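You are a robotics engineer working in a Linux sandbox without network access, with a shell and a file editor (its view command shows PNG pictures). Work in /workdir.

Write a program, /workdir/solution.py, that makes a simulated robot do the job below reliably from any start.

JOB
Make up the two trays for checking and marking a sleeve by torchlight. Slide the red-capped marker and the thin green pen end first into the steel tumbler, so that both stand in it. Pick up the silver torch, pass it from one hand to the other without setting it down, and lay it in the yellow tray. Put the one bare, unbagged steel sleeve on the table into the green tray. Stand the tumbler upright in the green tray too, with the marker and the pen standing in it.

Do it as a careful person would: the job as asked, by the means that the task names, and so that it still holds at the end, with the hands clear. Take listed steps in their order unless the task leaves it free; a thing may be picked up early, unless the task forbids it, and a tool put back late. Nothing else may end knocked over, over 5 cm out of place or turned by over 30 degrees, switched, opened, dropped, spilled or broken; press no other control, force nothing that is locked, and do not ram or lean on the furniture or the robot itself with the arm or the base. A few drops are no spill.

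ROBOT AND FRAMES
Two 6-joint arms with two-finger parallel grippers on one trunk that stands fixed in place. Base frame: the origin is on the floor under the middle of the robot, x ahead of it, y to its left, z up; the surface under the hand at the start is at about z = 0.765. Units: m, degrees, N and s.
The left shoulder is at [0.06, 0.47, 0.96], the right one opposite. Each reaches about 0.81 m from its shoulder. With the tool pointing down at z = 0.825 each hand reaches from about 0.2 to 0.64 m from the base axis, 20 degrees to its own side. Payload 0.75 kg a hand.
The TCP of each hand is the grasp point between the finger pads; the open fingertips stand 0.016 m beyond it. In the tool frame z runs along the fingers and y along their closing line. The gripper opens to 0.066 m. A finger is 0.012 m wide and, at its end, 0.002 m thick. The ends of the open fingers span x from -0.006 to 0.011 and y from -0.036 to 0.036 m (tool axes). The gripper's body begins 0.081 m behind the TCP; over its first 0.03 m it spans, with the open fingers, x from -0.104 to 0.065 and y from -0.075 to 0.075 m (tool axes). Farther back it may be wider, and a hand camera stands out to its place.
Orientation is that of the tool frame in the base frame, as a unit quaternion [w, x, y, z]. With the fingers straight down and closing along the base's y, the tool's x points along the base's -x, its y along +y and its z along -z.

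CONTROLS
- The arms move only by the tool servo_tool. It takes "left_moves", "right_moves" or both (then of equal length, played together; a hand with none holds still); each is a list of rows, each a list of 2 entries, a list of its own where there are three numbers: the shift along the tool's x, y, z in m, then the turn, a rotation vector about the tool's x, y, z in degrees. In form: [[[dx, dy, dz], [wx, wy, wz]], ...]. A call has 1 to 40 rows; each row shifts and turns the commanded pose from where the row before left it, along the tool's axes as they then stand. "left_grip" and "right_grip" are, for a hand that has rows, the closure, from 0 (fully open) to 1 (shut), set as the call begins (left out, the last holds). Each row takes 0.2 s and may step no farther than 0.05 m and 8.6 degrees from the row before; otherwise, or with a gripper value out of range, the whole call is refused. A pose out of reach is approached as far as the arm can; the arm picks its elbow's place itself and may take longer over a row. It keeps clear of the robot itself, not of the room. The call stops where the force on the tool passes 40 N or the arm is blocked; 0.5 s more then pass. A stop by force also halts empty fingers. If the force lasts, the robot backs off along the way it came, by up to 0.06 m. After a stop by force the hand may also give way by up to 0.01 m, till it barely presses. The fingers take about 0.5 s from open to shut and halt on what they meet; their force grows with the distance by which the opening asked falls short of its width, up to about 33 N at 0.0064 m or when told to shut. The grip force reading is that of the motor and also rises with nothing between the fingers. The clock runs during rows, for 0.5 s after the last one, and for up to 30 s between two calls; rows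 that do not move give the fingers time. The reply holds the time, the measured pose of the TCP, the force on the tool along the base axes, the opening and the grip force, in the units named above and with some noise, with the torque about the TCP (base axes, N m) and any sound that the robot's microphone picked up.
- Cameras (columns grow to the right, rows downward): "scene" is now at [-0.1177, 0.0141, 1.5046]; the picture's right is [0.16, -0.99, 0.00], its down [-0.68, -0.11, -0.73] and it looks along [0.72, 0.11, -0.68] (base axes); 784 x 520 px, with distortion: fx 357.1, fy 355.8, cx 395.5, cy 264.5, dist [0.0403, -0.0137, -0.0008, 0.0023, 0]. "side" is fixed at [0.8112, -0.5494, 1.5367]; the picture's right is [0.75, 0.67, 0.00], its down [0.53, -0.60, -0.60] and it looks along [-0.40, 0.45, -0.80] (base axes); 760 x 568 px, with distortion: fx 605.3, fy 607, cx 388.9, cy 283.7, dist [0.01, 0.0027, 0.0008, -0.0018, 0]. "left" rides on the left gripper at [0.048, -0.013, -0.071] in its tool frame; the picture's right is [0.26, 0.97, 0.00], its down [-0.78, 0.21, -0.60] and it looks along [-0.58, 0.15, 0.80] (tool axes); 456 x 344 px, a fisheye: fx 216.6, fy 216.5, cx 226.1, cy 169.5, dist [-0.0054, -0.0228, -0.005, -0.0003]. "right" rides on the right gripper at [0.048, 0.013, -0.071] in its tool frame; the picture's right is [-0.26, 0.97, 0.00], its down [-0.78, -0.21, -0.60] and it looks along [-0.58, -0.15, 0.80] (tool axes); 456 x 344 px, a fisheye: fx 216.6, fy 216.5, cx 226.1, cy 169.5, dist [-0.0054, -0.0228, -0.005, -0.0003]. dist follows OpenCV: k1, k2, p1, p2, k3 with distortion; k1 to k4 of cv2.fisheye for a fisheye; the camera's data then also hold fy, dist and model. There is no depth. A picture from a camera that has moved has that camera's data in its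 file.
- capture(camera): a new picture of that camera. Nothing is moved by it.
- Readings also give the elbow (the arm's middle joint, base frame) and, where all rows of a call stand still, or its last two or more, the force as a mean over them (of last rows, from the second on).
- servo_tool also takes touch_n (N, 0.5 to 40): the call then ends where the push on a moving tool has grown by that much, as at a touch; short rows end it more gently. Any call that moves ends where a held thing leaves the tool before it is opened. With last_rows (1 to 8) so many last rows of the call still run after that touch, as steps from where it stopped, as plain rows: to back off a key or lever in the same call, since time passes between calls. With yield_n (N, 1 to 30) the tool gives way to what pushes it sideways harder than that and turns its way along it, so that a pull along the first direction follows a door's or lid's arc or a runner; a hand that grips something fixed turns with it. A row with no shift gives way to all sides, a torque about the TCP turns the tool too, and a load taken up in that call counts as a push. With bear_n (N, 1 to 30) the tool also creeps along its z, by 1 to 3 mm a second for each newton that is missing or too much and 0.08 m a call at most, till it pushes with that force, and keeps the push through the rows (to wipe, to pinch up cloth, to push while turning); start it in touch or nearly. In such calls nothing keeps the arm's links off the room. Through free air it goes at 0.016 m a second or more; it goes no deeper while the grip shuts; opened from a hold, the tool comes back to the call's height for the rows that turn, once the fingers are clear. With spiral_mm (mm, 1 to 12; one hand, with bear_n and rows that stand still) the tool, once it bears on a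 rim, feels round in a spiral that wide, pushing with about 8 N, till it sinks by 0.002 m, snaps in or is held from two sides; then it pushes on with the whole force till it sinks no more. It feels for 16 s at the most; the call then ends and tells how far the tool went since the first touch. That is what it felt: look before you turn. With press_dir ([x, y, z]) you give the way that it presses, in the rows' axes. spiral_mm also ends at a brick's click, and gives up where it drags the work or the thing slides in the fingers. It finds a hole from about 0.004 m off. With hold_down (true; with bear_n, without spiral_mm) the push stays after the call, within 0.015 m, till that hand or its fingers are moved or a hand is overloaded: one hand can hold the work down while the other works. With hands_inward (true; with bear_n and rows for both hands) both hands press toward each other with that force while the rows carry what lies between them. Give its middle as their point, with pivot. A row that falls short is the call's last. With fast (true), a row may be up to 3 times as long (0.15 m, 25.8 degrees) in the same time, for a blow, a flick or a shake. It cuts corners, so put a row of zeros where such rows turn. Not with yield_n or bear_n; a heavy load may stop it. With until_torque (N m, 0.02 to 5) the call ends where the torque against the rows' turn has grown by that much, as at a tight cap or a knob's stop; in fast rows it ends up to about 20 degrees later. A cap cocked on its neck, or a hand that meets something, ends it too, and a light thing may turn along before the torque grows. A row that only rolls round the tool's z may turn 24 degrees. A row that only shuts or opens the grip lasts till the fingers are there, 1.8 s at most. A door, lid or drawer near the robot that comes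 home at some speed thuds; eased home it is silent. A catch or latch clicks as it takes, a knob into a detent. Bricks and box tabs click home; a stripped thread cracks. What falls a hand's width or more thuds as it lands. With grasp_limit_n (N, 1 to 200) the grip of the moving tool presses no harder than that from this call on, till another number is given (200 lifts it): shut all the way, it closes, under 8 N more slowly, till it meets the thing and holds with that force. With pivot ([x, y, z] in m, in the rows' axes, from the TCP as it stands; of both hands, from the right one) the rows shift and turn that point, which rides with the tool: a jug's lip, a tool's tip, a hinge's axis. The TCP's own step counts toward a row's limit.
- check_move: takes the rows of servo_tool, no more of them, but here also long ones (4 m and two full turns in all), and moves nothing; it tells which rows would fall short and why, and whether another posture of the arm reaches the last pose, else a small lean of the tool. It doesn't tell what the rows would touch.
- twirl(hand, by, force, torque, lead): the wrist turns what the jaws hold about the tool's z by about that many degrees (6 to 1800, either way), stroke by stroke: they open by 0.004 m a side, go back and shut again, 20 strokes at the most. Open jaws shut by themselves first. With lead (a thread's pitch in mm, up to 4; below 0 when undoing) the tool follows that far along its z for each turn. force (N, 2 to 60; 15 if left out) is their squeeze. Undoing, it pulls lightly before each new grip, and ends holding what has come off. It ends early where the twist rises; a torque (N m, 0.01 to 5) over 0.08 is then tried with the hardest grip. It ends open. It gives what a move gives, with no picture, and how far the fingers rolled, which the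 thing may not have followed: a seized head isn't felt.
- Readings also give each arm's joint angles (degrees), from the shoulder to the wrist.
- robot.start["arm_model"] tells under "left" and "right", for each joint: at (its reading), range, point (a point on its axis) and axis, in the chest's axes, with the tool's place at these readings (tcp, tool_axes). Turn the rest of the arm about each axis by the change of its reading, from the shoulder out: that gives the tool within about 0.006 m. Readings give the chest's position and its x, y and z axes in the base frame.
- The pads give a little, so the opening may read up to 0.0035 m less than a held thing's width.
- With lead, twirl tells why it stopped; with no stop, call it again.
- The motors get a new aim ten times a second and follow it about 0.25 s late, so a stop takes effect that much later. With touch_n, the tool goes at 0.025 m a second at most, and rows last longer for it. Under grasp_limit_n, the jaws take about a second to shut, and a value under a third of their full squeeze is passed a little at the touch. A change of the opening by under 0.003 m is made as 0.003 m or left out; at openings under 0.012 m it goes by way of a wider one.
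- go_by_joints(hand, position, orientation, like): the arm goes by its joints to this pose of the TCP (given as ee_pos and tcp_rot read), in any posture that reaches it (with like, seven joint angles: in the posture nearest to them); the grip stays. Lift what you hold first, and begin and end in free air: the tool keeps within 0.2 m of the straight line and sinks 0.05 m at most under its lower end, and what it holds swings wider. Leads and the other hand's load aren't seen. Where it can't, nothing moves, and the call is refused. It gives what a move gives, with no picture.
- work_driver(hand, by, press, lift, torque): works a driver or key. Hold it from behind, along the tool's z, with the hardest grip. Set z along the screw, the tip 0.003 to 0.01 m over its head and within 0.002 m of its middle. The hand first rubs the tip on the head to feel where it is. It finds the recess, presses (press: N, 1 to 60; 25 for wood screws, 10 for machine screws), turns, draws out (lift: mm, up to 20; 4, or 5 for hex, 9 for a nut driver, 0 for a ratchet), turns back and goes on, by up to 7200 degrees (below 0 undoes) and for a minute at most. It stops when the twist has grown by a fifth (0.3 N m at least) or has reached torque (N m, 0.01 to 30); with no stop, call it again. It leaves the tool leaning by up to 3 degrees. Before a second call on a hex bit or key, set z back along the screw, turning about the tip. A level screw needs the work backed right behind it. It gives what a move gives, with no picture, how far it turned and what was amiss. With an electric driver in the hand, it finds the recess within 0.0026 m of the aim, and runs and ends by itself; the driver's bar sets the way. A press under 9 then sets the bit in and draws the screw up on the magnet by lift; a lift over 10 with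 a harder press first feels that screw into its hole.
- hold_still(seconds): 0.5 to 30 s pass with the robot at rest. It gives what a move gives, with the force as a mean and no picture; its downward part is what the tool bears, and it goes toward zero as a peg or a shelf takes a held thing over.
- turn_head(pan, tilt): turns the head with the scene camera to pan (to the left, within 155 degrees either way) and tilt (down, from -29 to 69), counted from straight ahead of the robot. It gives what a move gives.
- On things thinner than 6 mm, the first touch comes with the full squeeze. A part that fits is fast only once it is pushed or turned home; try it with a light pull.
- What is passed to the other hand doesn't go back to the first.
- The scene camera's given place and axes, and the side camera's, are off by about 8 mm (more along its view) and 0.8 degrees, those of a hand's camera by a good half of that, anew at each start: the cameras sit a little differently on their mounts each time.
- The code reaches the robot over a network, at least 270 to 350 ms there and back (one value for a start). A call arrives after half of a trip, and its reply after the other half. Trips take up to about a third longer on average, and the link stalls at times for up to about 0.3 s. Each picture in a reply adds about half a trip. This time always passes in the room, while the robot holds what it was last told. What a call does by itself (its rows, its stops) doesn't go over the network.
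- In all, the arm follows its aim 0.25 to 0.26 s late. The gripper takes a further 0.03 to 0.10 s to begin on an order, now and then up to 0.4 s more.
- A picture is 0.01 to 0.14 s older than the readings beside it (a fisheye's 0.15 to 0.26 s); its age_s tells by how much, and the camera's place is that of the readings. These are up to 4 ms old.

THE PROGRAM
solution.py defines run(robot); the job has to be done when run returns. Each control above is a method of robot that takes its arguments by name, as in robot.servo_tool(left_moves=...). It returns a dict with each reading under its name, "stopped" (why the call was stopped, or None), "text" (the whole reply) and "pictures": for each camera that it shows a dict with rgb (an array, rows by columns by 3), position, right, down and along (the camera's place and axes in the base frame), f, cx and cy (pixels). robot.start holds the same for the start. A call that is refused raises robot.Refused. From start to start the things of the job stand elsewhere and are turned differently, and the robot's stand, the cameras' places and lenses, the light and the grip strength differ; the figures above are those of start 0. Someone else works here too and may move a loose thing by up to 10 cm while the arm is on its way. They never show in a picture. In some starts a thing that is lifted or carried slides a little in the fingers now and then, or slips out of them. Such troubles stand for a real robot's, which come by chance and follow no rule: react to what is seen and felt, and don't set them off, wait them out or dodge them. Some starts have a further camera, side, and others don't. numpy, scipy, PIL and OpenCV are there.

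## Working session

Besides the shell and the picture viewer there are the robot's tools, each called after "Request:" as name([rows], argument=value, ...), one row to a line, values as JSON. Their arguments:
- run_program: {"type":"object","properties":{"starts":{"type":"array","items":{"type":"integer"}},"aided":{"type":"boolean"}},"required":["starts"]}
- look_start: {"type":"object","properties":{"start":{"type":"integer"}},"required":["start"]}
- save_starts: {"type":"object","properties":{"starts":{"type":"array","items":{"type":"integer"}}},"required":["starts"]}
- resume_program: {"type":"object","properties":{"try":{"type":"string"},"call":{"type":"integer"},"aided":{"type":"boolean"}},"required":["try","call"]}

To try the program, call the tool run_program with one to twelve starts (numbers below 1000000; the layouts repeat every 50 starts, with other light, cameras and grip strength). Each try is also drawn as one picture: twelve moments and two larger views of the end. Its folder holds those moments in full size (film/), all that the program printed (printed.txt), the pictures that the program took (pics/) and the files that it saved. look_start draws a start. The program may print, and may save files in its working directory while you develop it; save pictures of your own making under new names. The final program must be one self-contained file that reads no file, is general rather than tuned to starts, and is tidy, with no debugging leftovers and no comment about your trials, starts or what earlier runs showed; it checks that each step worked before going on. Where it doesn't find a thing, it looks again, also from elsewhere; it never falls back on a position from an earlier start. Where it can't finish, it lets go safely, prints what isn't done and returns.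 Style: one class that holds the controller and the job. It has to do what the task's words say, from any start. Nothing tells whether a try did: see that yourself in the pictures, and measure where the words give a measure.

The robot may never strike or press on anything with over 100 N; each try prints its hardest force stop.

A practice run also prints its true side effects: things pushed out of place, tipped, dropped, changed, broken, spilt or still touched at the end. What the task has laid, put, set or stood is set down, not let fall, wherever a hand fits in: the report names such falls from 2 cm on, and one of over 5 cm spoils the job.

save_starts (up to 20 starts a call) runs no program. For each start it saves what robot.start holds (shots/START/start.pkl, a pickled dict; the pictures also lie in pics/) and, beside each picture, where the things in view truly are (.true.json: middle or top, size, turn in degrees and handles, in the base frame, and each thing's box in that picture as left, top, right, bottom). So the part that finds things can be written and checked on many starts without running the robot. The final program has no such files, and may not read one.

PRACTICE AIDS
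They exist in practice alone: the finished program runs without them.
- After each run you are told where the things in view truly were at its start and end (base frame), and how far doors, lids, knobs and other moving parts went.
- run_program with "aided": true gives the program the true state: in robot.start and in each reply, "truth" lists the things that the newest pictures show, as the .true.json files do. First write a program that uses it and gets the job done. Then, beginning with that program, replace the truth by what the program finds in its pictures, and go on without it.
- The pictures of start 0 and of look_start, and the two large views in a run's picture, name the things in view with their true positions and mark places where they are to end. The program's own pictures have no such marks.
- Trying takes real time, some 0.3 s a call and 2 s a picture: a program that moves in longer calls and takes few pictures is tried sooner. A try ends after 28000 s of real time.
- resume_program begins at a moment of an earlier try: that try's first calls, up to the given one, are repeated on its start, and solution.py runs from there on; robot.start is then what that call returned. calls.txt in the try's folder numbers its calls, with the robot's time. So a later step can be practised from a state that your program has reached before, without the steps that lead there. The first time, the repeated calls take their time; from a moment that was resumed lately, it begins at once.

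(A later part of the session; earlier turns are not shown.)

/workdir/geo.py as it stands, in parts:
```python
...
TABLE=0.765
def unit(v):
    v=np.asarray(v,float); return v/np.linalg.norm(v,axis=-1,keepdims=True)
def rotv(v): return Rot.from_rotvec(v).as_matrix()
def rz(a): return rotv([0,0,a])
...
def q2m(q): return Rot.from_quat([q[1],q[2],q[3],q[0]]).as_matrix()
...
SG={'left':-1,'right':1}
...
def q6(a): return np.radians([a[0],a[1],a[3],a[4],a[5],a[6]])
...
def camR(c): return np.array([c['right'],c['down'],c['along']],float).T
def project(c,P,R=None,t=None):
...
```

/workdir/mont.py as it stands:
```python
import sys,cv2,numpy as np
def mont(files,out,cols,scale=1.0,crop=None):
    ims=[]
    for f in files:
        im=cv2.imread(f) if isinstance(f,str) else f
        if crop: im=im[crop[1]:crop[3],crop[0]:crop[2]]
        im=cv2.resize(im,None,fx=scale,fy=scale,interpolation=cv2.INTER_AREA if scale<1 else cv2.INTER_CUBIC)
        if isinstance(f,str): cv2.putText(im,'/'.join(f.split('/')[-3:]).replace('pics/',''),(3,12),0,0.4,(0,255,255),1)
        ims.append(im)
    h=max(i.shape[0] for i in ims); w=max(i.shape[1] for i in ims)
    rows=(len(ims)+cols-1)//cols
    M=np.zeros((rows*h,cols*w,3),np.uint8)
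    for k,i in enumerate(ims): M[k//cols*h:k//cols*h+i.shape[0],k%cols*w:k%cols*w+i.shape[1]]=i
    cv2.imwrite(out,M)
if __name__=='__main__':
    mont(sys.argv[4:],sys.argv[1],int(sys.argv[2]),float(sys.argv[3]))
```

View /workdir/v/a.png

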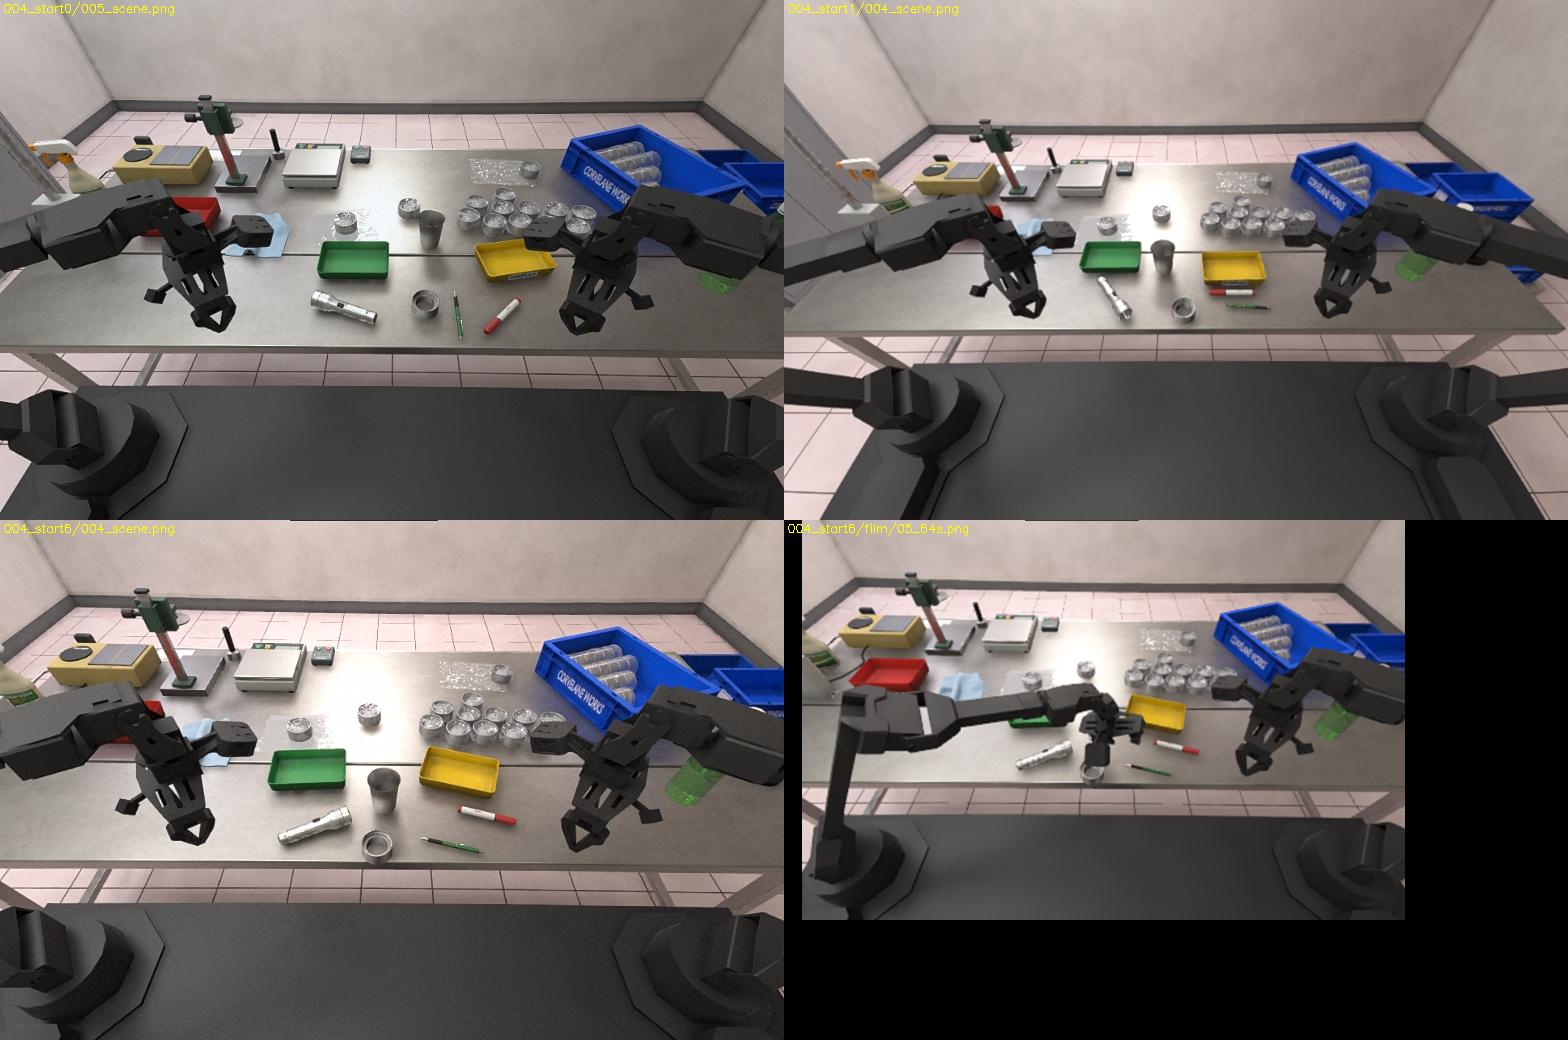

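View /workdir/v/b.png

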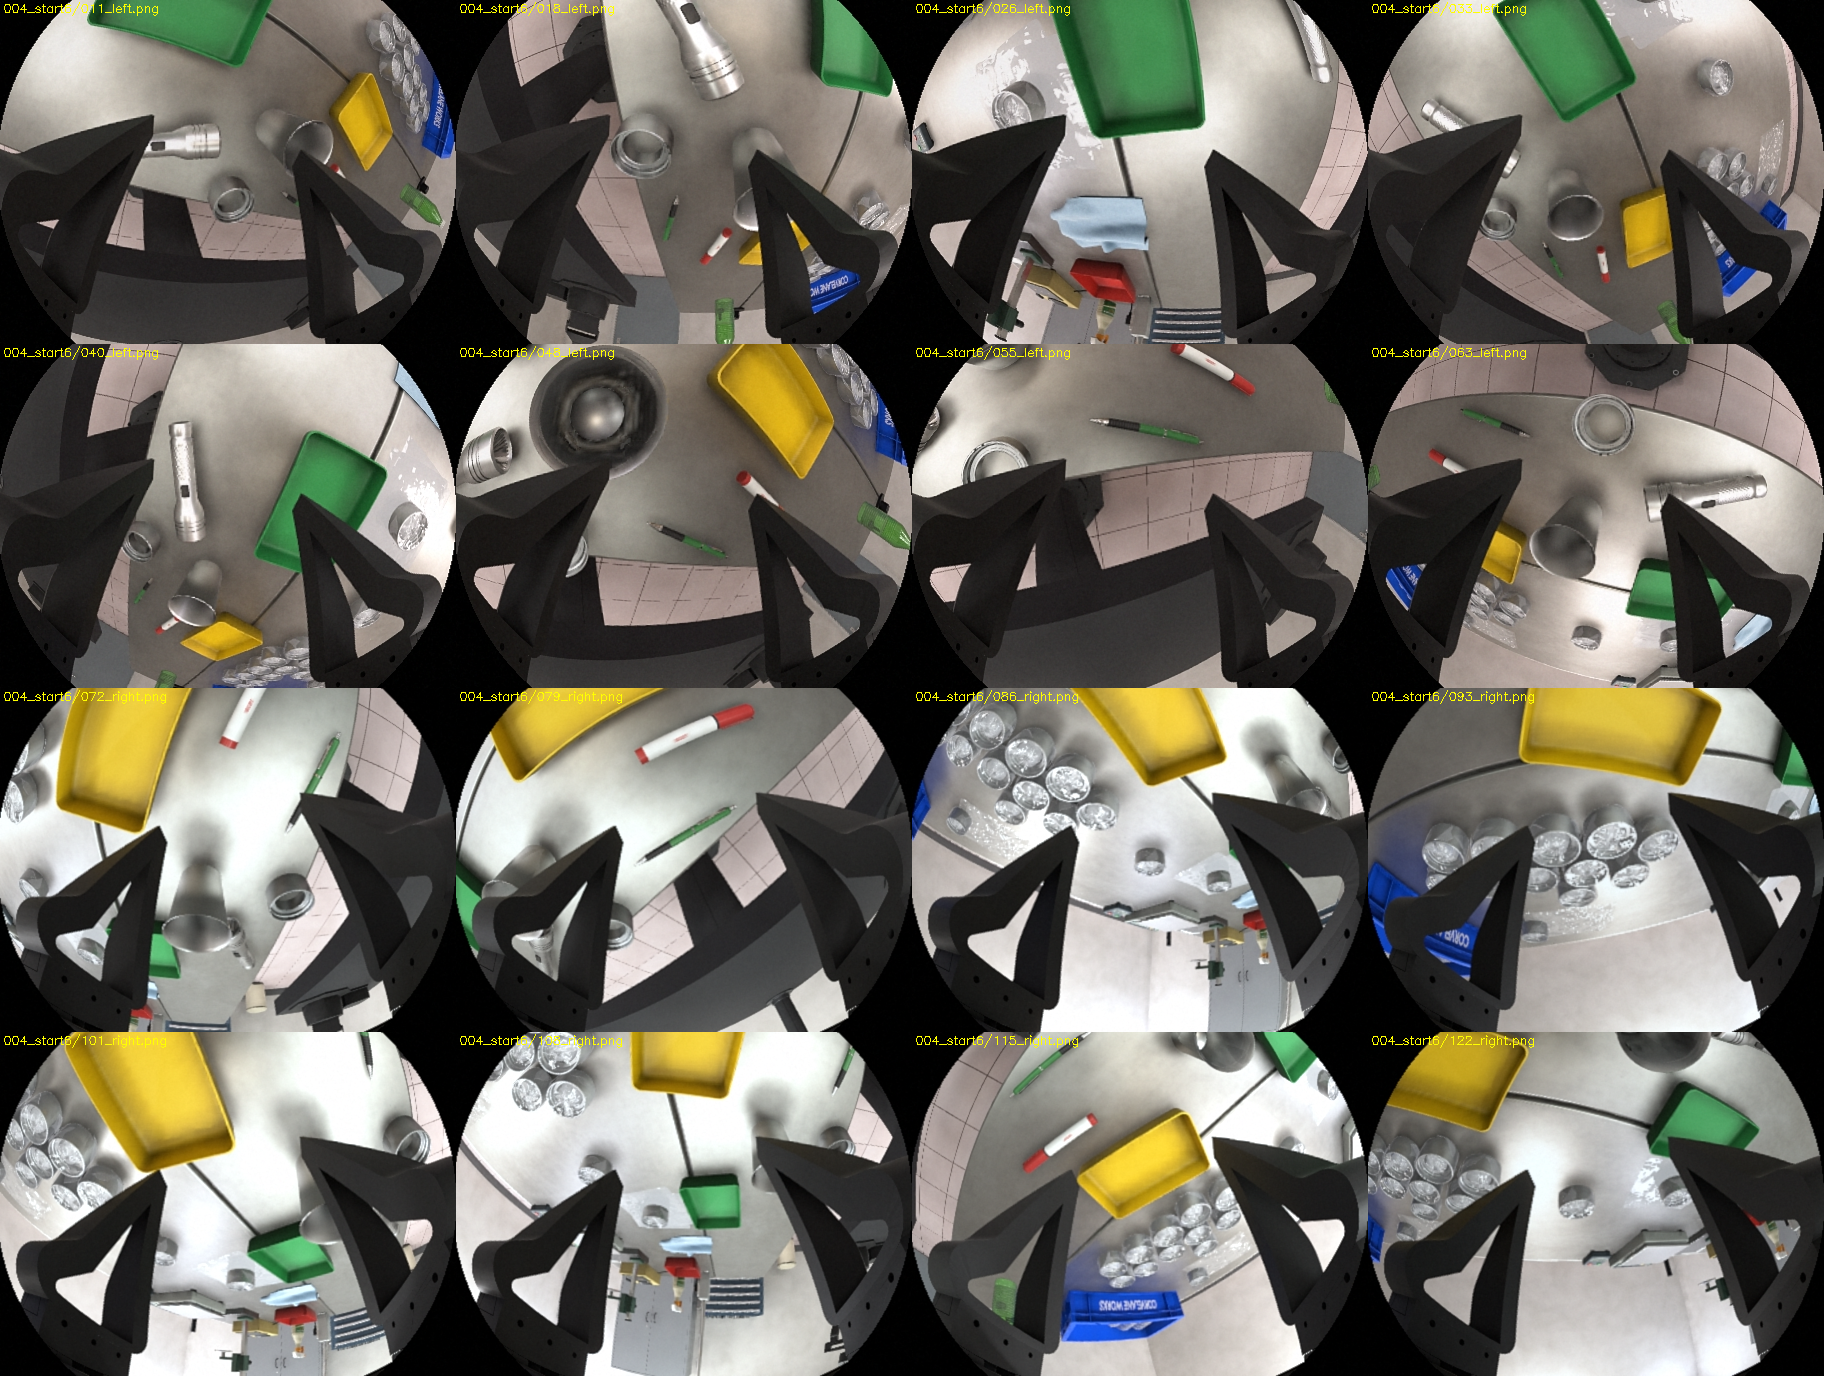

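```bash
cd /workdir; cat > fit0.py <<'E'
from geo import *
from scipy import ndimage as ndi
from scipy.optimize import least_squares
def load(run):
    log=pickle.load(open(f'runs/{run}/log.pkl','rb')); out=[]; T={}
    for tag,r in log:
        for t in r.get('truth',[]) or []:
            if 'centre' in t and 'yaw' in t and 'bagged' not in t['name']: T[t['name']]=t
        if tag=='cap':
            for n,c in r['pictures'].items(): out.append((n,c,r,dict(T)))
    return out
def rrect(a,b,r,n=160):
    s=[]
    for sx,sy,a0 in[(1,1,0),(-1,1,1),(-1,-1,2),(1,-1,3)]:
        for t in np.linspace(0,np.pi/2,6): s.append([sx*(a-r)+r*np.cos(t+a0*np.pi/2),sy*(b-r)+r*np.sin(t+a0*np.pi/2)])
    return np.array(s)
def resample(P,n):
    P=np.vstack([P,P[:1]]); d=np.r_[0,np.cumsum(np.linalg.norm(np.diff(P,axis=0),axis=1))]
    u=(np.arange(n)+.5)*d[-1]/n; f=lambda u:np.stack([np.interp(u,d,P[:,k]) for k in range(3)],1)
    return f(u),unit(f(u+1e-4)-f(u-1e-4))
def hull(P,eye,n):
    z=unit(P.mean(0)-eye); x=unit(np.cross(z,[.3,.9,.1])); y=np.cross(z,x); D=P-eye
    uv=np.stack([D@x,D@y],1)/np.maximum(D@z,1e-3)[:,None]
    i=cv2.convexHull(uv.astype(np.float32),returnPoints=False).ravel()
    return resample(P[i],n)
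TR=[.095,.06,.012,.090,.055,.010]
def tray_pts(t,TR=TR):
    P=np.vstack([np.c_[rrect(*TR[:3]),np.full(24,.035)],np.c_[rrect(*TR[3:]),np.zeros(24)]])
    return P@rz(np.radians(t['yaw'])).T+[*t['centre'][:2],TABLE]
def cyl(t,s0,s1,r,z):
    a=np.linspace(0,2*np.pi,24,endpoint=False)
    P=np.vstack([np.c_[np.full(24,s),r*np.cos(a),z+r*np.sin(a)] for s in(s0,s1)])
    return P@rz(np.radians(t['yaw'])).T+[*t['centre'][:2],TABLE]
def chans(c):
    im=cv2.GaussianBlur(c['rgb'].astype(np.float32),(0,0),.7); r,g,b=im.transpose(2,0,1); s=im.sum(2)/3+25
    dark=cv2.dilate((im.max(2)<62).astype(np.uint8),np.ones((5,5)))
    dark=cv2.morphologyEx((im.max(2)<62)&((im.max(2)-im.min(2))<14),cv2.MORPH_OPEN,np.ones((7,7))) if 0 else cv2.dilate(cv2.morphologyEx(((im.max(2)<66)&(im.max(2)-im.min(2)<16)).astype(np.uint8),cv2.MORPH_OPEN,np.ones((5,5))),np.ones((7,7)))
    return dict(green=(g-np.maximum(r,b))/100,yellow=(np.minimum(r,g)-b)/150,red=(r-np.maximum(g,b))/120,dark=dark)
def samp(im,uv): return ndi.map_coordinates(im,[uv[...,1],uv[...,0]],order=1,mode='nearest')
def curves(T,eye,TR=TR):
    o=[]
    for n,ch in(('green bore-ok tray','green'),('yellow sample tray','yellow')):
        if n in T: o.append((ch,*hull(tray_pts(T[n],TR),eye,120)))
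    return o
def pose(c,x): return rotv(x[:3])@camR(c), np.array(c['position'])+x[3:]
def measure(c,ch,cv,R,t,rad):
    out=[]
    H,W=c['rgb'].shape[:2]
    for k,P,Tn in cv:
        uv=project(c,P,R,t); tt=unit(project(c,P+Tn*1e-4,R,t)-uv); n=np.stack([tt[:,1],-tt[:,0]],1)
        s=np.arange(-rad-1,rad+1.01,.5); v=samp(ch[k],uv[:,None]+s[:,None]*n[:,None]); g=v[:,:-4]-v[:,4:]; s=s[2:-2]
        i=g.argmax(1); ii=np.clip(i,1,len(s)-2); a=np.arange(len(P)); g0,g1,g2=g[a,ii-1],g[a,ii],g[a,ii+1]
        d=s[ii]+.5*np.clip(.5*(g0-g2)/np.minimum(g0-2*g1+g2,-1e-6),-1,1)
        q=uv+d[:,None]*n
        ok=(g1>.12)&(i==ii)&(q[:,0]>3)&(q[:,0]<W-4)&(q[:,1]>3)&(q[:,1]<H-4)&(samp(ch['dark'],q)==0)&(((P-t)@R)[:,2]>.02)
        out.append((P[ok],q[ok],n[ok]))
    return [np.vstack(z) for z in zip(*out)]
def fitcam(c,T,cf=curves,x=None):
    ch=chans(c); x=np.zeros(6) if x is None else x
    for rad in(25,25,14,8,4,3,2):
        R,t=pose(c,x); P,q,n=measure(c,ch,cf(T,t),R,t,rad)
        if len(P)<20: return None
        sc=max(rad/8,.4)
        f=lambda x:np.r_[((project(c,P,*pose(c,x))-q)*n).sum(1)/sc,x[:3]/.08,x[3:]/(.01 if rad>8 else .03)]
        s=least_squares(f,x,loss='soft_l1'); x=s.x
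    return x,len(P),np.median(abs(s.fun[:-6]))*sc,np.sqrt(np.diag(np.linalg.inv(s.jac.T@s.jac)))
if __name__=='__main__':
    import sys
    np.set_printoptions(linewidth=200,suppress=True,precision=1)
    for run in sys.argv[1:]:
        for n,c,r,T in load(run):
            o=fitcam(c,T)
            if o is None: continue
            x,N,res,sd=o
            if n=='scene': print(n,np.degrees(x[:3]),x[3:]*1000,N,round(res,2)); continue
            if sd[3:].max()>.002: continue
            Rt=q2m(r[n+'_tcp_rot']); p=np.array(r[n+'_ee_pos']); R,t=pose(c,x)
            dp=t+rotv(x[:3])@(p-c['position'])-p
            az=rz(SG[n]*np.radians(r[n+'_joint angles'][0]))
            print(n[0],'rot arm',np.degrees(az.T@x[:3]),'tool',np.degrees(Rt.T@x[:3]),'tcp arm',az.T@dp*1000,'tool',Rt.T@dp*1000,N,round(res,2),np.round(np.degrees(q6(r[n+'_joint angles']))).astype(int))
E
python3 fit0.py 004_start0 004_start1 004_start6
```

```text
scene [ -0.1 -16.1   0.4] [-165.2    4.1 -215.4] 199 0.33
l rot arm [ 7.1 -4.1  1.4] tool [-6.9  3.6  3.1] tcp arm [-40.2 -33.7 -26.3] tool [ -0.8 -58.3   6.5] 206 0.49 [ 37  -2 121  16  31 -70]
l rot arm [ 7.9 -4.6  0.8] tool [-9.1 -0.9  0.3] tcp arm [-33.3 -31.3 -30. ] tool [ 21.  -42.4  27.6] 199 0.5 [ 41  13  90   3  71 -25]
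l rot arm [13.6 -5.3  0.6] tool [  3.8 -14.    1.7] tcp arm [-17.4 -37.7 -58. ] tool [49.3 24.1 45.5] 134 0.35 [58 49 33 -9 85 83]
l rot arm [ 0.9  1.6 -1.2] tool [1.1 1.5 1.1] tcp arm [-3.7  5.7 -4.1] tool [ 7.6 -0.1  2.4] 187 0.2 [ 17  22  72   9  75 -58]
l rot arm [ 1.1  2.7 -0.8] tool [-1.2  2.2  1.7] tcp arm [-1.2  1.7 -2.8] tool [1.9 1.7 2.4] 117 0.12 [ 32  22  74 -13  60  21]
l rot arm [ 0.3  1.9 -1.8] tool [-2.4 -0.3  1.2] tcp arm [ 2.3 -2.2 -0.7] tool [ 2.2 -0.8  2.2] 106 0.11 [31 20 93 23 40 97]
l rot arm [12.5 -8.  -1. ] tool [10.2 -9.4  5.4] tcp arm [-28.6 -32.1 -65.7] tool [ 3.2 44.1 64.9] 96 0.38 [ 52  37  54  15  78 104]
l rot arm [ 4.1 -0.4 -0.1] tool [-3.  -2.3  1.6] tcp arm [-13.7 -10.6  -5.1] tool [17.8 -2.6 -1.8] 143 0.37 [37 30 75 -8 52 32]
l rot arm [ 0.8  0.5 -1. ] tool [0.4 0.1 1.4] tcp arm [ -4.7  11.1 -10.3] tool [  7.7 -11.5   7.7] 136 0.14 [  54   40   53   -6   58 -101]
r rot arm [-13.3 -11.2   1.7] tool [17.   3.3 -2.6] tcp arm [-27.4  18.3 -59.2] tool [ 0.9 49.3 46.4] 133 0.31 [ 42  12  98 -13  57 -47]
r rot arm [-10.   -8.4   0.8] tool [12.4  1.5 -4.1] tcp arm [-47.2  32.3 -48.8] tool [10.9 72.  18.9] 167 0.45 [ 37 -20 125 -10  49 -46]
r rot arm [-7.6  2.3  0.7] tool [2.2 7.6 1.2] tcp arm [ 5.4 14.8 -0. ] tool [-14.4   3.9  -4.9] 134 0.15 [ 27  46  43 -13 108 -59]
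r rot arm [-3.8 -0.7  1.1] tool [ 3.4  1.6 -1.4] tcp arm [-6.7  2.6  1.7] tool [ 3.8  5.9 -2.2] 157 0.29 [ 27  26  81   0  70 -36]
r rot arm [-3.3  0.5  1.1] tool [ 0.9 -3.2 -1.1] tcp arm [3.1 0.8 3.5] tool [ 0.2  3.1 -3.5] 104 0.09 [25 22 80 -4 78 82]
r rot arm [-13.3  -9.    1.6] tool [-10.  -12.3  -2.8] tcp arm [-21.8  18.9 -49.8] tool [ 16.7 -27.7  47.6] 140 0.47 [48 33 67  0 74 95]
r rot arm [-3.2  0.8  0.9] tool [ 0.1 -2.4 -2.4] tcp arm [3.  4.3 3.3] tool [ 4.6  3.5 -2. ] 100 0.15 [ 30  14  90 -10  48 106]
scene [ -1.1 -14.    0.5] [-162.6   -0.1 -181.2] 230 0.41
l rot arm [  8.3 -15.4  -3. ] tool [  9.5 -13.3   6.9] tcp arm [-47.2 -15.8 -63.1] tool [33.7 49.1 54. ] 111 0.45 [32  6 98 10 64 59]
l rot arm [14.9 -8.8 -0.9] tool [-16.4  -5.6  -0.4] tcp arm [-19.  -39.5 -69.2] tool [  9.4 -54.6  60.3] 150 0.71 [ 62  55  17 -11 107 -15]
l rot arm [ 11.  -11.3  -1.1] tool [  7.5 -11.1   8.4] tcp arm [-33.2 -40.7 -59.2] tool [45.8 48.5 42.5] 182 0.52 [ 43   1 110  17  41  64]
l rot arm [ 1.2 -0.6 -2.6] tool [ 0.9 -0.9  2.6] tcp arm [ 2.2 -3.6 -0. ] tool [ 3.7 -2.1 -0.1] 114 0.11 [34 28 76 -6 70 94]
l rot arm [ 7.4 -8.5 -3.3] tool [ 7.6 -7.3  5.1] tcp arm [-25.7 -24.7 -19. ] tool [33.4 22.7 -1.1] 89 0.21 [ 34  10 110 -19  30  89]
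l rot arm [ 2.3 -1.4 -2.5] tool [-1.5  1.9  2.8] tcp arm [ 0.9  0.7 -5. ] tool [1.2 0.9 4.9] 194 0.12 [ 23  21  85   9  70 -79]
l rot arm [-2.2 -6.  -3.2] tool [-6.8 -1.1  1.9] tcp arm [-10.7  22.2 -36.7] tool [ 12.3 -21.5  36.6] 79 0.19 [  52   35   60   -8   74 -102]
r rot arm [-4.2 -1.8  0.7] tool [-1.3 -3.9 -2. ] tcp arm [-12.7   8.5  -5.1] tool [ 10.9 -11.8  -0.5] 101 0.25 [41 19 95 -7 46 84]
r rot arm [0.5 1.9 1.4] tool [-1.3 -1.7 -1.2] tcp arm [-0.5 -6.8  1.6] tool [ 5.1  4.2 -2.2] 157 0.12 [  38   32   63    5   82 -127]
r rot arm [-0.8  1.1  1.1] tool [ 0.6  1.2 -1.2] tcp arm [-3.2 -1.5 -1.2] tool [ 3.  -2.3 -0.5] 138 0.12 [36 39 47  8 68 11]
r rot arm [-0.2  1.4  1.7] tool [-0.8 -1.5 -1.4] tcp arm [-1.6 -5.1 -2.3] tool [2.3 5.3 0.5] 135 0.2 [  26   26   82   12   43 -140]
r rot arm [-7.9 -2.5  2.3] tool [ 8.4  1.5 -0.4] tcp arm [-24.5  25.8 -28. ] tool [ 3.1 32.  31.9] 145 0.56 [ 58  45  42  -2 106 -28]
r rot arm [-4.9 -1.6 -0.3] tool [ 3.2 -3.9 -1. ] tcp arm [-19.3  18.6   0.7] tool [24.9  5.7 -8. ] 114 0.3 [ 30   5 103  -6  55  35]
r rot arm [ 3.  -1.9  2.7] tool [-1.  -4.1 -1.3] tcp arm [-31.1 -33.6 -12.2] tool [ 44.5   9.  -13.5] 99 0.22 [ 48  55  35  18  63 -63]
r rot arm [0.3 1.5 1.7] tool [-1.3 -1.5 -1.1] tcp arm [-1.  -6.  -1.8] tool [ 4.9  4.1 -0.1] 117 0.17 [  34   43   50   15   74 -122]
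r rot arm [-2.8 -1.   1.1] tool [ 1.9 -1.3 -2.2] tcp arm [-15.1   3.3   1.7] tool [12.5  1.8 -9. ] 118 0.41 [ 25   7 111  -7  33  10]
r rot arm [-0.7  0.3  1.5] tool [-0.2  0.8 -1.4] tcp arm [-4.4 -0.  -0.4] tool [ 4.   0.8 -1.7] 151 0.24 [ 22  19  94  28  41 -26]
scene [ -1.6 -14.7  -0.8] [-163.    18.1 -214.9] 218 0.46
l rot arm [ 2.8  1.  -4.1] tool [1.7 0.2 4.8] tcp arm [ 2.3  0.2 -7.9] tool [ 0.2 -0.9  8.2] 146 0.14 [  37   15   90    4   55 -127]
l rot arm [ 1.7 -0.4 -3.8] tool [-1.4  1.2  3.7] tcp arm [ 1.7  0.1 -9.5] tool [-0.8  2.5  9.3] 177 0.22 [ 22  26  73  10  83 -34]
l rot arm [ 3.1  1.1 -4.1] tool [-0.6 -2.5  4.6] tcp arm [ 2.4  2.1 -5.8] tool [-1.6 -1.8  6.1] 78 0.11 [26 30 72 -3 70 98]
l rot arm [ 7.  -2.2 -1.7] tool [-0.4  7.3  1.8] tcp arm [-15.3 -25.2 -22.9] tool [-32.4  -7.4  17. ] 141 0.53 [  37    0  116  -12   60 -102]
l rot arm [ 1.5  0.3 -3.7] tool [-0.8  1.6  3.6] tcp arm [ 2.4  0.4 -8.1] tool [-1.5  2.5  8. ] 195 0.17 [ 23  27  72   1  84 -50]
l rot arm [ 1.1  0.3 -3.4] tool [-0.6  1.9  3. ] tcp arm [ 1.4  1.1 -7. ] tool [-0.5  3.4  6.4] 180 0.28 [ 28  27  70   4  97 -54]
l rot arm [ 1.   1.1 -2.8] tool [0.7 1.5 2.7] tcp arm [ 1.6  0.6 -6.6] tool [-0.1  2.5  6.4] 210 0.27 [ 30  51  25  -2 111 -80]
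l rot arm [ 5.7  4.7 -2.8] tool [-6.6  2.   3.8] tcp arm [17.2 -8.9 -9.7] tool [-12.8 -15.7   7.7] 116 0.23 [ 36  37  50 -12  92  18]
r rot arm [ 2.8 -0.3 -3.1] tool [-1.5  1.5  3.6] tcp arm [-3.3 -4.2  1.6] tool [-2.2 -4.4 -2.6] 116 0.07 [27 21 80  5 67 60]
r rot arm [ 3.   0.  -2.8] tool [-1.1 -2.9  2.6] tcp arm [1.5 1.6 4.7] tool [-1.7 -0.8 -4.9] 117 0.29 [ 42  35  65  -3  82 -72]
r rot arm [ 3.1 -0.6 -2.5] tool [-0.4 -2.7  2.9] tcp arm [2.  2.1 2.8] tool [-2.4 -1.9 -2.6] 197 0.13 [ 24  37  55  -5  80 -75]
r rot arm [ 3.3 -0.3 -2.7] tool [-1.6 -1.4  3.7] tcp arm [ 2.1 -2.4  4.5] tool [-1.7 -3.9 -3.5] 82 0.1 [ 30  28  66   0  65 -33]
r rot arm [ 3.5 -0.7 -2.5] tool [-1.7 -1.4  3.8] tcp arm [ 0.7 -2.4  2.2] tool [ 0.9 -3.  -1. ] 114 0.09 [ 38  32  62 -16  63 -38]
r rot arm [-4.9  0.5 -6.7] tool [ 6.5 -0.6  5.1] tcp arm [-0.6 21.2 16.5] tool [ -0.5  22.  -15.5] 87 0.16 [25 33 68  2 63  8]
r rot arm [ 3.1 -0.3 -3.6] tool [-1.1 -1.5  4.4] tcp arm [ 1.  -6.6  5.2] tool [-4.4 -4.3 -5.7] 184 0.1 [ 22  11 100  26  42  -9]
r rot arm [ 2.7 -0.5 -3.5] tool [-1.4 -1.4  4. ] tcp arm [-0.2  0.2  5.1] tool [-0.7 -0.5 -5. ] 141 0.14 [ 40  35  68  -3  66 -34]
r rot arm [ 1.1 -1.  -4.3] tool [ 0.5 -0.6  4.5] tcp arm [-10.5  15.5   9.8] tool [ -7.8  15.1 -12.5] 134 0.22 [ 44  19  87  -4  64 -56]
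r rot arm [ 3.7  0.5 -2.4] tool [-1.  -2.6  3.5] tcp arm [ 4.3 -2.   7.2] tool [-1.7 -6.1 -5.9] 145 0.14 [ 30  36  54  11  74 -69]
r rot arm [-8.1 -5.2 -7. ] tool [ -1.9 -10.1   6. ] tcp arm [ -9.5  42.7 -40. ] tool [51.1 -5.2 29.5] 111 0.64 [ 48  23  72 -10  74  79]
r rot arm [-15.   -7.3  -8.8] tool [  9.  -16.5   1.7] tcp arm [  2.5  57.4 -81.9] tool [65.1 26.7 71.1] 99 0.62 [55 15 88 -4 50 42]
r rot arm [-5.7 -2.9 -3.9] tool [ 6.4 -3.6  1.6] tcp arm [ -5.4  21.1 -17.8] tool [14.1 20.4 13.4] 103 0.36 [45 50 32 -3 75  7]
```

```bash
cd /workdir; cat > t.py <<'E'
from fit0 import *
from mont import mont
D=load('004_start0'); ims=[]
for n,c,r,T in [D[0],D[1],D[2],D[4]]:
    im=cv2.resize(c['rgb'][...,::-1],None,fx=2,fy=2,interpolation=cv2.INTER_CUBIC)
    for k,P,Tn in curves(T,np.array(c['position'])):
        uv=project(c,P); tt=unit(project(c,P+Tn*1e-4)-uv); nn=np.stack([tt[:,1],-tt[:,0]],1)
        for a,b in zip(uv[::3],nn[::3]):
            cv2.circle(im,tuple((a*2).astype(int)),2,(0,0,255),-1); cv2.line(im,tuple((a*2).astype(int)),tuple((a*2+b*8).astype(int)),(255,0,0))
    ims.append(im[300:700,500:1200] if n=='scene' else im[:400,100:800])
mont(ims,'v/a.png',2)
E
python3 t.py
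```

```text
(no output)
```

View /workdir/v/a.png

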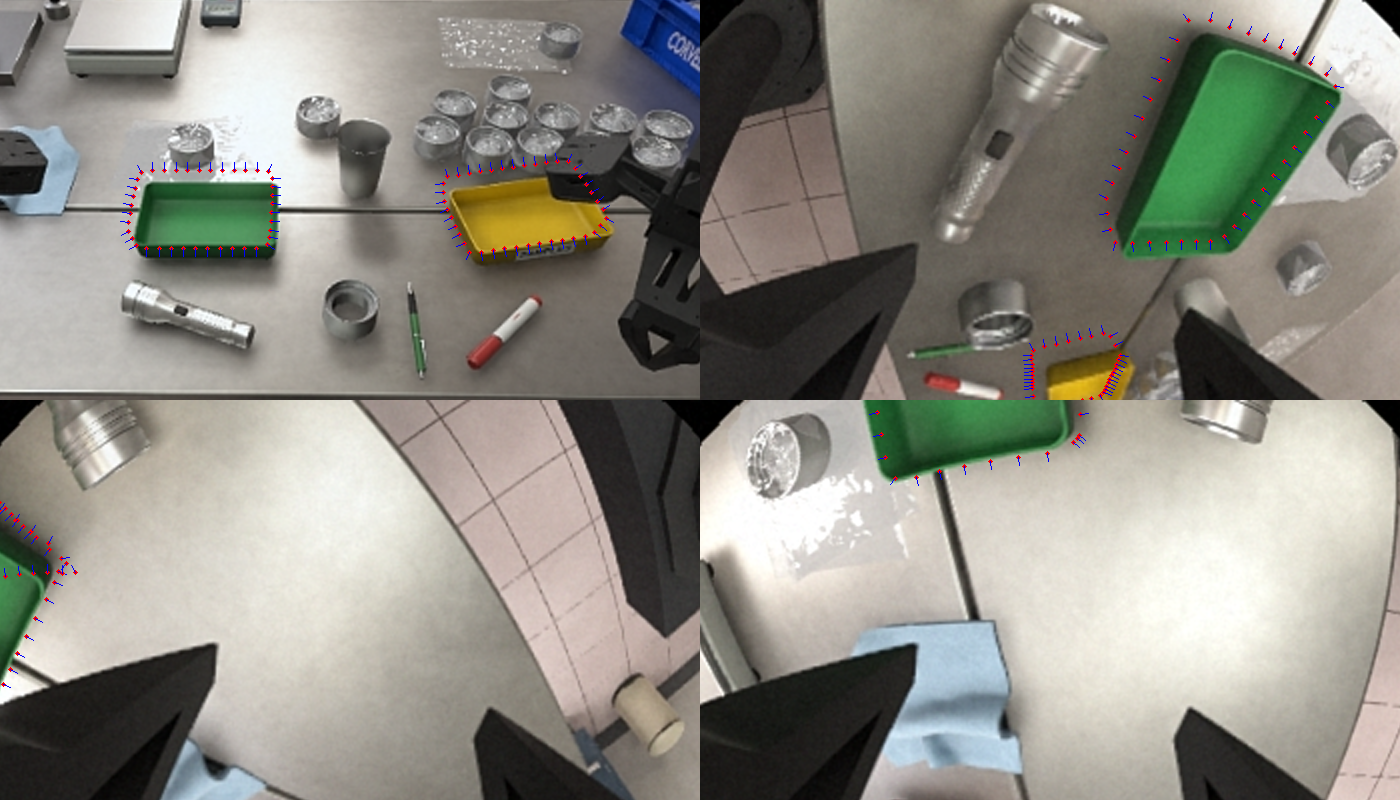

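```bash
cd /workdir; python3 - <<'E'
import re
s=open('fit0.py').read()
a=s.index('def chans'); b=s.index('def samp')
s=s[:a]+'''def chans(c):
    im=cv2.GaussianBlur(c['rgb'].astype(np.float32),(0,0),.7)
    mx,mn=im.max(2),im.min(2); m=(mx>80)&(mx<240)&(mn>.7*mx); wb=np.median(im[m]/im[m].mean(1,keepdims=True),0); im=im/wb
    r,g,b=im.transpose(2,0,1); s=im.max(2)+10
    dark=cv2.dilate(cv2.morphologyEx(((im.max(2)<66)&((im.max(2)-im.min(2))/s<.2)).astype(np.uint8),cv2.MORPH_OPEN,np.ones((7,7))),np.ones((7,7)))
    return dict(green=np.clip((g-np.maximum(r,b))/s/.4,0,1),yellow=np.clip((np.minimum(r,g)-b)/s/.55,0,1),red=np.clip((r-np.maximum(g,b))/s/.5,0,1),dark=dark)
'''+s[b:]
s=s.replace("(g1>.12)","(g1>.25)")
open('fit0.py','w').write(s)
E
python3 fit0.py 004_start0 004_start1 004_start6
```

```text
scene [ 1.2 -3.8  1.4] [-39.1 -25.6 -34.1] 203 0.28
l rot arm [ 2.3  0.6 -1.2] tool [-0.   1.6  2.1] tcp arm [-9.7 -1.2 -7.6] tool [  6.  -10.7   1.6] 239 0.27 [ 37  -2 121  16  31 -70]
l rot arm [ 2.5  1.  -0.7] tool [-1.8  1.9  0.9] tcp arm [-11.7  -2.7  -2.4] tool [ 9.8 -7.3  1.2] 223 0.3 [ 41  13  90   3  71 -25]
l rot arm [ 4.2  0.3 -0.5] tool [-0.6 -3.9  1.5] tcp arm [ -6.4 -13.4 -12. ] tool [15.9  7.   7.9] 159 0.35 [58 49 33 -9 85 83]
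l rot arm [ 1.6  0.9 -1.5] tool [0.2 1.7 1.6] tcp arm [-5.7  4.4 -1.6] tool [ 7.  -2.3 -0.2] 184 0.27 [ 17  22  72   9  75 -58]
l rot arm [ 3.3  0.1 -1.1] tool [ 0.4 -3.   1.7] tcp arm [ -5.7 -11.1  -7.7] tool [6.6 9.5 9. ] 131 0.28 [ 52  37  54  15  78 104]
l rot arm [ 3.6 -0.5 -0.8] tool [-2.4 -2.1  2. ] tcp arm [-13.6  -7.7  -4.3] tool [16.1 -0.2 -2.1] 156 0.32 [37 30 75 -8 52 32]
l rot arm [ 0.6  1.6 -1. ] tool [ 1.5 -0.4  1.3] tcp arm [-1.3 11.  -6. ] tool [ 9.2 -6.6  5.6] 138 0.38 [  54   40   53   -6   58 -101]
r rot arm [-4.9 -3.   2.3] tool [ 5.4  1.4 -2.7] tcp arm [ -9.5   2.  -14.3] tool [ 3.9 12.8 11. ] 167 0.45 [ 42  12  98 -13  57 -47]
r rot arm [-4.  -1.2  1.6] tool [ 3.1  1.4 -3. ] tcp arm [-11.1   4.5  -6.2] tool [ 4.1 12.9  0.1] 193 0.44 [ 37 -20 125 -10  49 -46]
r rot arm [-3.6  0.9  0.6] tool [1.3 3.5 0.3] tcp arm [2.3 3.4 5. ] tool [-2.1  0.7 -6.1] 167 0.25 [ 27  46  43 -13 108 -59]
r rot arm [-4.8 -4.5  0.3] tool [ 5.8  3.  -0.9] tcp arm [-19.2   4.7  -9.9] tool [ 4.5 17.8 12.3] 157 0.27 [ 27  45  33  13 106 -66]
r rot arm [-3.   0.4  1.1] tool [ 2.1  2.1 -1.3] tcp arm [-1.8  0.7  2.4] tool [ 0.9  1.5 -2.5] 180 0.31 [ 27  26  81   0  70 -36]
r rot arm [-2.7  1.   1.2] tool [ 1.3 -2.6 -1.2] tcp arm [ 5.4 -1.   3.3] tool [-1.9  5.1 -3.3] 104 0.22 [25 22 80 -4 78 82]
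r rot arm [-4.6 -1.   1. ] tool [-1.4 -4.4 -1.4] tcp arm [-3.4  3.6 -5.4] tool [ 3.3 -4.2  5.1] 175 0.44 [48 33 67  0 74 95]
r rot arm [-4.2 -0.7  1.6] tool [ 1.9 -3.2 -2.6] tcp arm [-7.8  6.3 -4.8] tool [10.3 -2.8  2.8] 130 0.34 [57 39 60  2 65 49]
r rot arm [-2.9  0.8  0.7] tool [ 0.2 -2.2 -2.1] tcp arm [3.9 1.1 0.3] tool [1.8 3.3 1.5] 100 0.18 [ 30  14  90 -10  48 106]
r rot arm [-1.6  0.2  1.9] tool [-0.2  1.3 -2. ] tcp arm [-15.5 -14.1   4. ] tool [15.8 11.6 -8.4] 105 0.1 [ 51  37  56   9  78 -80]
scene [ 0.2 -5.6  0.3] [-65.3  -9.  -67. ] 224 0.25
l rot arm [ 3.9 -2.2 -2.1] tool [-0.  -3.8  3.2] tcp arm [ -6.9 -12.9  -4. ] tool [14.5  1.2  4.4] 143 0.22 [32  6 98 10 64 59]
l rot arm [ 7.2 -4.6 -2.9] tool [-8.1 -3.5  2.2] tcp arm [-17.1 -17.8 -27.7] tool [ 12.7 -25.7  23.6] 156 0.37 [ 62  55  17 -11 107 -15]
l rot arm [ 5.1 -3.  -1.9] tool [ 1.3 -3.9  4.6] tcp arm [ -6.4 -19.1 -12. ] tool [19.5  7.1 10.8] 209 0.26 [ 43   1 110  17  41  64]
l rot arm [ 2.2 -0.7 -2.3] tool [ 1.  -1.9  2.4] tcp arm [ 2.3 -6.   0.3] tool [ 6.  -2.1 -0.7] 115 0.14 [34 28 76 -6 70 94]
l rot arm [ 3.5 -1.7 -2.7] tool [ 1.8 -2.2  3.8] tcp arm [ -1.6 -12.   -1.6] tool [12.  -1.6 -1.5] 86 0.14 [ 34  10 110 -19  30  89]
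l rot arm [ 2.4 -0.5 -2.3] tool [-1.4 -0.6  3.1] tcp arm [ 0.9 -2.  -5.4] tool [ 0.4 -3.4  4.7] 82 0.1 [ 55  29  65 -13  57 -18]
l rot arm [ 2.5  0.3 -2.3] tool [0.1 2.4 2.4] tcp arm [4.6 1.  0.3] tool [-0.2  4.7 -0.2] 201 0.27 [ 23  21  85   9  70 -79]
l rot arm [ 3.2 -0.9 -2.4] tool [-0.6  2.9  2.8] tcp arm [ 3.5 -2.9 -3.9] tool [-2.7  3.4  4.1] 91 0.18 [  52   35   60   -8   74 -102]
r rot arm [-3.6 -0.2  0.7] tool [ 0.2 -3.1 -1.9] tcp arm [-6.6  7.1 -4.1] tool [ 8.5 -6.2  0.8] 101 0.23 [41 19 95 -7 46 84]
r rot arm [-0.9  0.2  1.6] tool [-0.7  0.5 -1.6] tcp arm [-4.9 -2.2  0.8] tool [-1.2  5.1 -1.3] 153 0.46 [  38   32   63    5   82 -127]
r rot arm [-2.3 -0.9  1. ] tool [ 1.4 -1.  -2. ] tcp arm [-9.8  4.7 -0.9] tool [10.2  2.8 -2.9] 137 0.3 [36 39 47  8 68 11]
r rot arm [-0.2  1.2  1.5] tool [-0.7 -1.3 -1.2] tcp arm [-0.9 -4.4 -2.2] tool [2.2 4.4 0.9] 135 0.33 [  26   26   82   12   43 -140]
r rot arm [-6.9 -2.1  0.5] tool [7.  1.4 1.2] tcp arm [-13.4  23.3 -23.5] tool [-4.3 25.  25.1] 156 0.43 [ 58  45  42  -2 106 -28]
r rot arm [-2.6 -0.1  0.4] tool [ 1.9 -1.4 -1.1] tcp arm [-11.1   9.2   0.8] tool [13.4  2.  -4.9] 118 0.35 [ 30   5 103  -6  55  35]
r rot arm [-0.7  0.2  1.5] tool [-0.6  0.3 -1.6] tcp arm [-10.9  -6.5  -2.3] tool [10.5  5.6 -5. ] 97 0.15 [ 48  55  35  18  63 -63]
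r rot arm [-0.2  1.5  1.2] tool [-1.5 -0.8 -0.8] tcp arm [ 0.6 -3.  -5.4] tool [3.4 2.7 4.4] 123 0.23 [  34   43   50   15   74 -122]
r rot arm [-1.9 -0.1  1.5] tool [ 0.9 -0.3 -2.2] tcp arm [-9.   0.9  0.9] tool [ 7.4 -0.  -5.2] 128 0.33 [ 25   7 111  -7  33  10]
r rot arm [-0.8 -0.3  1.4] tool [ 0.   0.2 -1.6] tcp arm [-5.6  0.9 -0.2] tool [ 4.9  2.  -2.3] 146 0.29 [ 22  19  94  28  41 -26]
scene [-0.2 -2.7  0.6] [-32.9 -17.  -44.5] 240 0.29
l rot arm [ 3.5  1.  -4.4] tool [2.1 0.7 5.3] tcp arm [ 1.2 -1.3 -7.2] tool [-1.6 -0.6  7.2] 177 0.32 [  37   15   90    4   55 -127]
l rot arm [ 2.1 -0.3 -4.1] tool [-1.7  1.5  4. ] tcp arm [ 1.7  0.7 -7.3] tool [-0.6  2.7  7. ] 182 0.22 [ 22  26  73  10  83 -34]
l rot arm [ 3.7 -1.2 -3.5] tool [-2.8 -2.9  3.4] tcp arm [-4.9 -2.  -7.8] tool [4.7 0.6 8.1] 132 0.22 [36 24 70  1 89 29]
l rot arm [ 3.8  1.7 -3.9] tool [-1.1 -3.4  4.5] tcp arm [ 3.9 -0.4 -2.7] tool [ 1.  -3.4  3.2] 77 0.12 [26 30 72 -3 70 98]
l rot arm [ 3.1  1.5 -4.1] tool [1.5 2.5 4.5] tcp arm [ 0.8 -1.4 -5.1] tool [-2.   1.1  4.8] 147 0.16 [  37    0  116  -12   60 -102]
l rot arm [ 2.8  1.9 -3.2] tool [1.  2.1 4.1] tcp arm [ 4.6 -0.1 -2.7] tool [-1.1  3.8  3.6] 162 0.17 [ 40  29  61 -12  77 -84]
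l rot arm [ 2.1  0.2 -3.9] tool [-1.3  1.9  3.8] tcp arm [ 2.4 -0.4 -6.7] tool [-2.   1.9  6.5] 209 0.22 [ 23  27  72   1  84 -50]
l rot arm [ 1.4  0.9 -3.5] tool [-0.3  2.4  3. ] tcp arm [ 2.8  1.7 -3.7] tool [-0.5  4.   2.8] 199 0.14 [ 28  27  70   4  97 -54]
l rot arm [ 1.6  1.6 -2.6] tool [1.1 2.2 2.4] tcp arm [ 2.9 -1.  -3.4] tool [-1.7  3.1  3. ] 218 0.26 [ 30  51  25  -2 111 -80]
l rot arm [ 2.9  1.6 -3.8] tool [1.7 0.4 4.7] tcp arm [ 4.7 -0.5 -7.5] tool [-0.3  1.4  8.8] 73 0.13 [  54   40   61   -3   54 -112]
l rot arm [ 3.3  0.5 -3.3] tool [-3.1 -1.3  3.4] tcp arm [ 1.4  0.6 -3.5] tool [-1.3 -0.6  3.6] 121 0.13 [ 36  37  50 -12  92  18]
l rot arm [ 2.9  0.1 -4.3] tool [0.8 0.7 5.1] tcp arm [  1.1  -2.8 -13.3] tool [-2.6 -4.  12.8] 89 0.17 [  44   26   84    8   45 -111]
l rot arm [ 5.2 -1.1 -3.4] tool [-3.1 -3.5  4.2] tcp arm [ -1.   -6.  -18.8] tool [ 3.1  1.7 19.4] 101 0.33 [50 25 76 16 73 44]
r rot arm [ 3.3 -1.3 -2.7] tool [-2.6  1.5  3.3] tcp arm [-5.2 -5.7 -1.5] tool [-2.5 -7.5 -0.1] 115 0.15 [27 21 80  5 67 60]
r rot arm [ 3.  -0.6 -2.5] tool [-0.5 -3.2  2.4] tcp arm [2.  1.1 2.3] tool [-1.5 -1.6 -2.5] 118 0.29 [ 42  35  65  -3  82 -72]
r rot arm [ 3.6  0.  -2.4] tool [-1.1 -3.   2.9] tcp arm [4.8 1.2 2.9] tool [-2.2 -4.8 -2.3] 198 0.35 [ 24  37  55  -5  80 -75]
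r rot arm [ 3.1 -1.2 -2.8] tool [-1.  -2.   3.7] tcp arm [-0.8 -1.   4.9] tool [-0.3 -1.4 -4.9] 81 0.12 [ 30  28  66   0  65 -33]
r rot arm [ 3.3 -1.1 -2.6] tool [-1.3 -1.4  3.9] tcp arm [ 0.2 -1.1  2.5] tool [ 0.3 -2.  -1.8] 117 0.13 [ 38  32  62 -16  63 -38]
r rot arm [ 1.9 -0.9 -3.7] tool [-0.9 -0.8  4.1] tcp arm [-0.6 -0.7  5.1] tool [-0.9 -0.5 -5.1] 129 0.16 [25 33 68  2 63  8]
r rot arm [ 3.4 -0.5 -3.3] tool [-1.6 -1.6  4.2] tcp arm [ 2.4 -7.3  3.4] tool [-5.  -5.6 -3.8] 195 0.18 [ 22  11 100  26  42  -9]
r rot arm [ 2.9 -1.1 -3. ] tool [-1.2 -2.   3.6] tcp arm [ 1.1 -0.9  2.5] tool [-0.8 -1.8 -2.1] 156 0.22 [ 40  35  68  -3  66 -34]
r rot arm [ 1.8 -1.3 -3.8] tool [ 0.3 -1.4  4.2] tcp arm [-6.3 10.4  6.2] tool [-5.6  9.6 -7.9] 130 0.16 [ 44  19  87  -4  64 -56]
r rot arm [ 3.3 -0.8 -2.3] tool [ 0.2 -2.8  3. ] tcp arm [-0.3 -0.4  8.4] tool [-1.9 -1.6 -8.1] 153 0.26 [ 30  36  54  11  74 -69]
r rot arm [ 1.4 -0.9 -3.5] tool [-0.4  0.6  3.8] tcp arm [-4.4  4.2 -4.1] tool [ 5.7 -3.9  2.4] 150 0.24 [ 48  23  72 -10  74  79]
r rot arm [-2.4 -2.4 -4.1] tool [ 1.6 -4.2  2.8] tcp arm [ -4.3  14.5 -19.1] tool [19.2  4.3 14.3] 155 0.32 [55 15 88 -4 50 42]
r rot arm [ 3.1 -1.6 -1.5] tool [-2.5 -1.1  2.7] tcp arm [-2.3 -7.4 -1.2] tool [ 1.7 -7.6  0.6] 134 0.36 [45 50 32 -3 75  7]
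```

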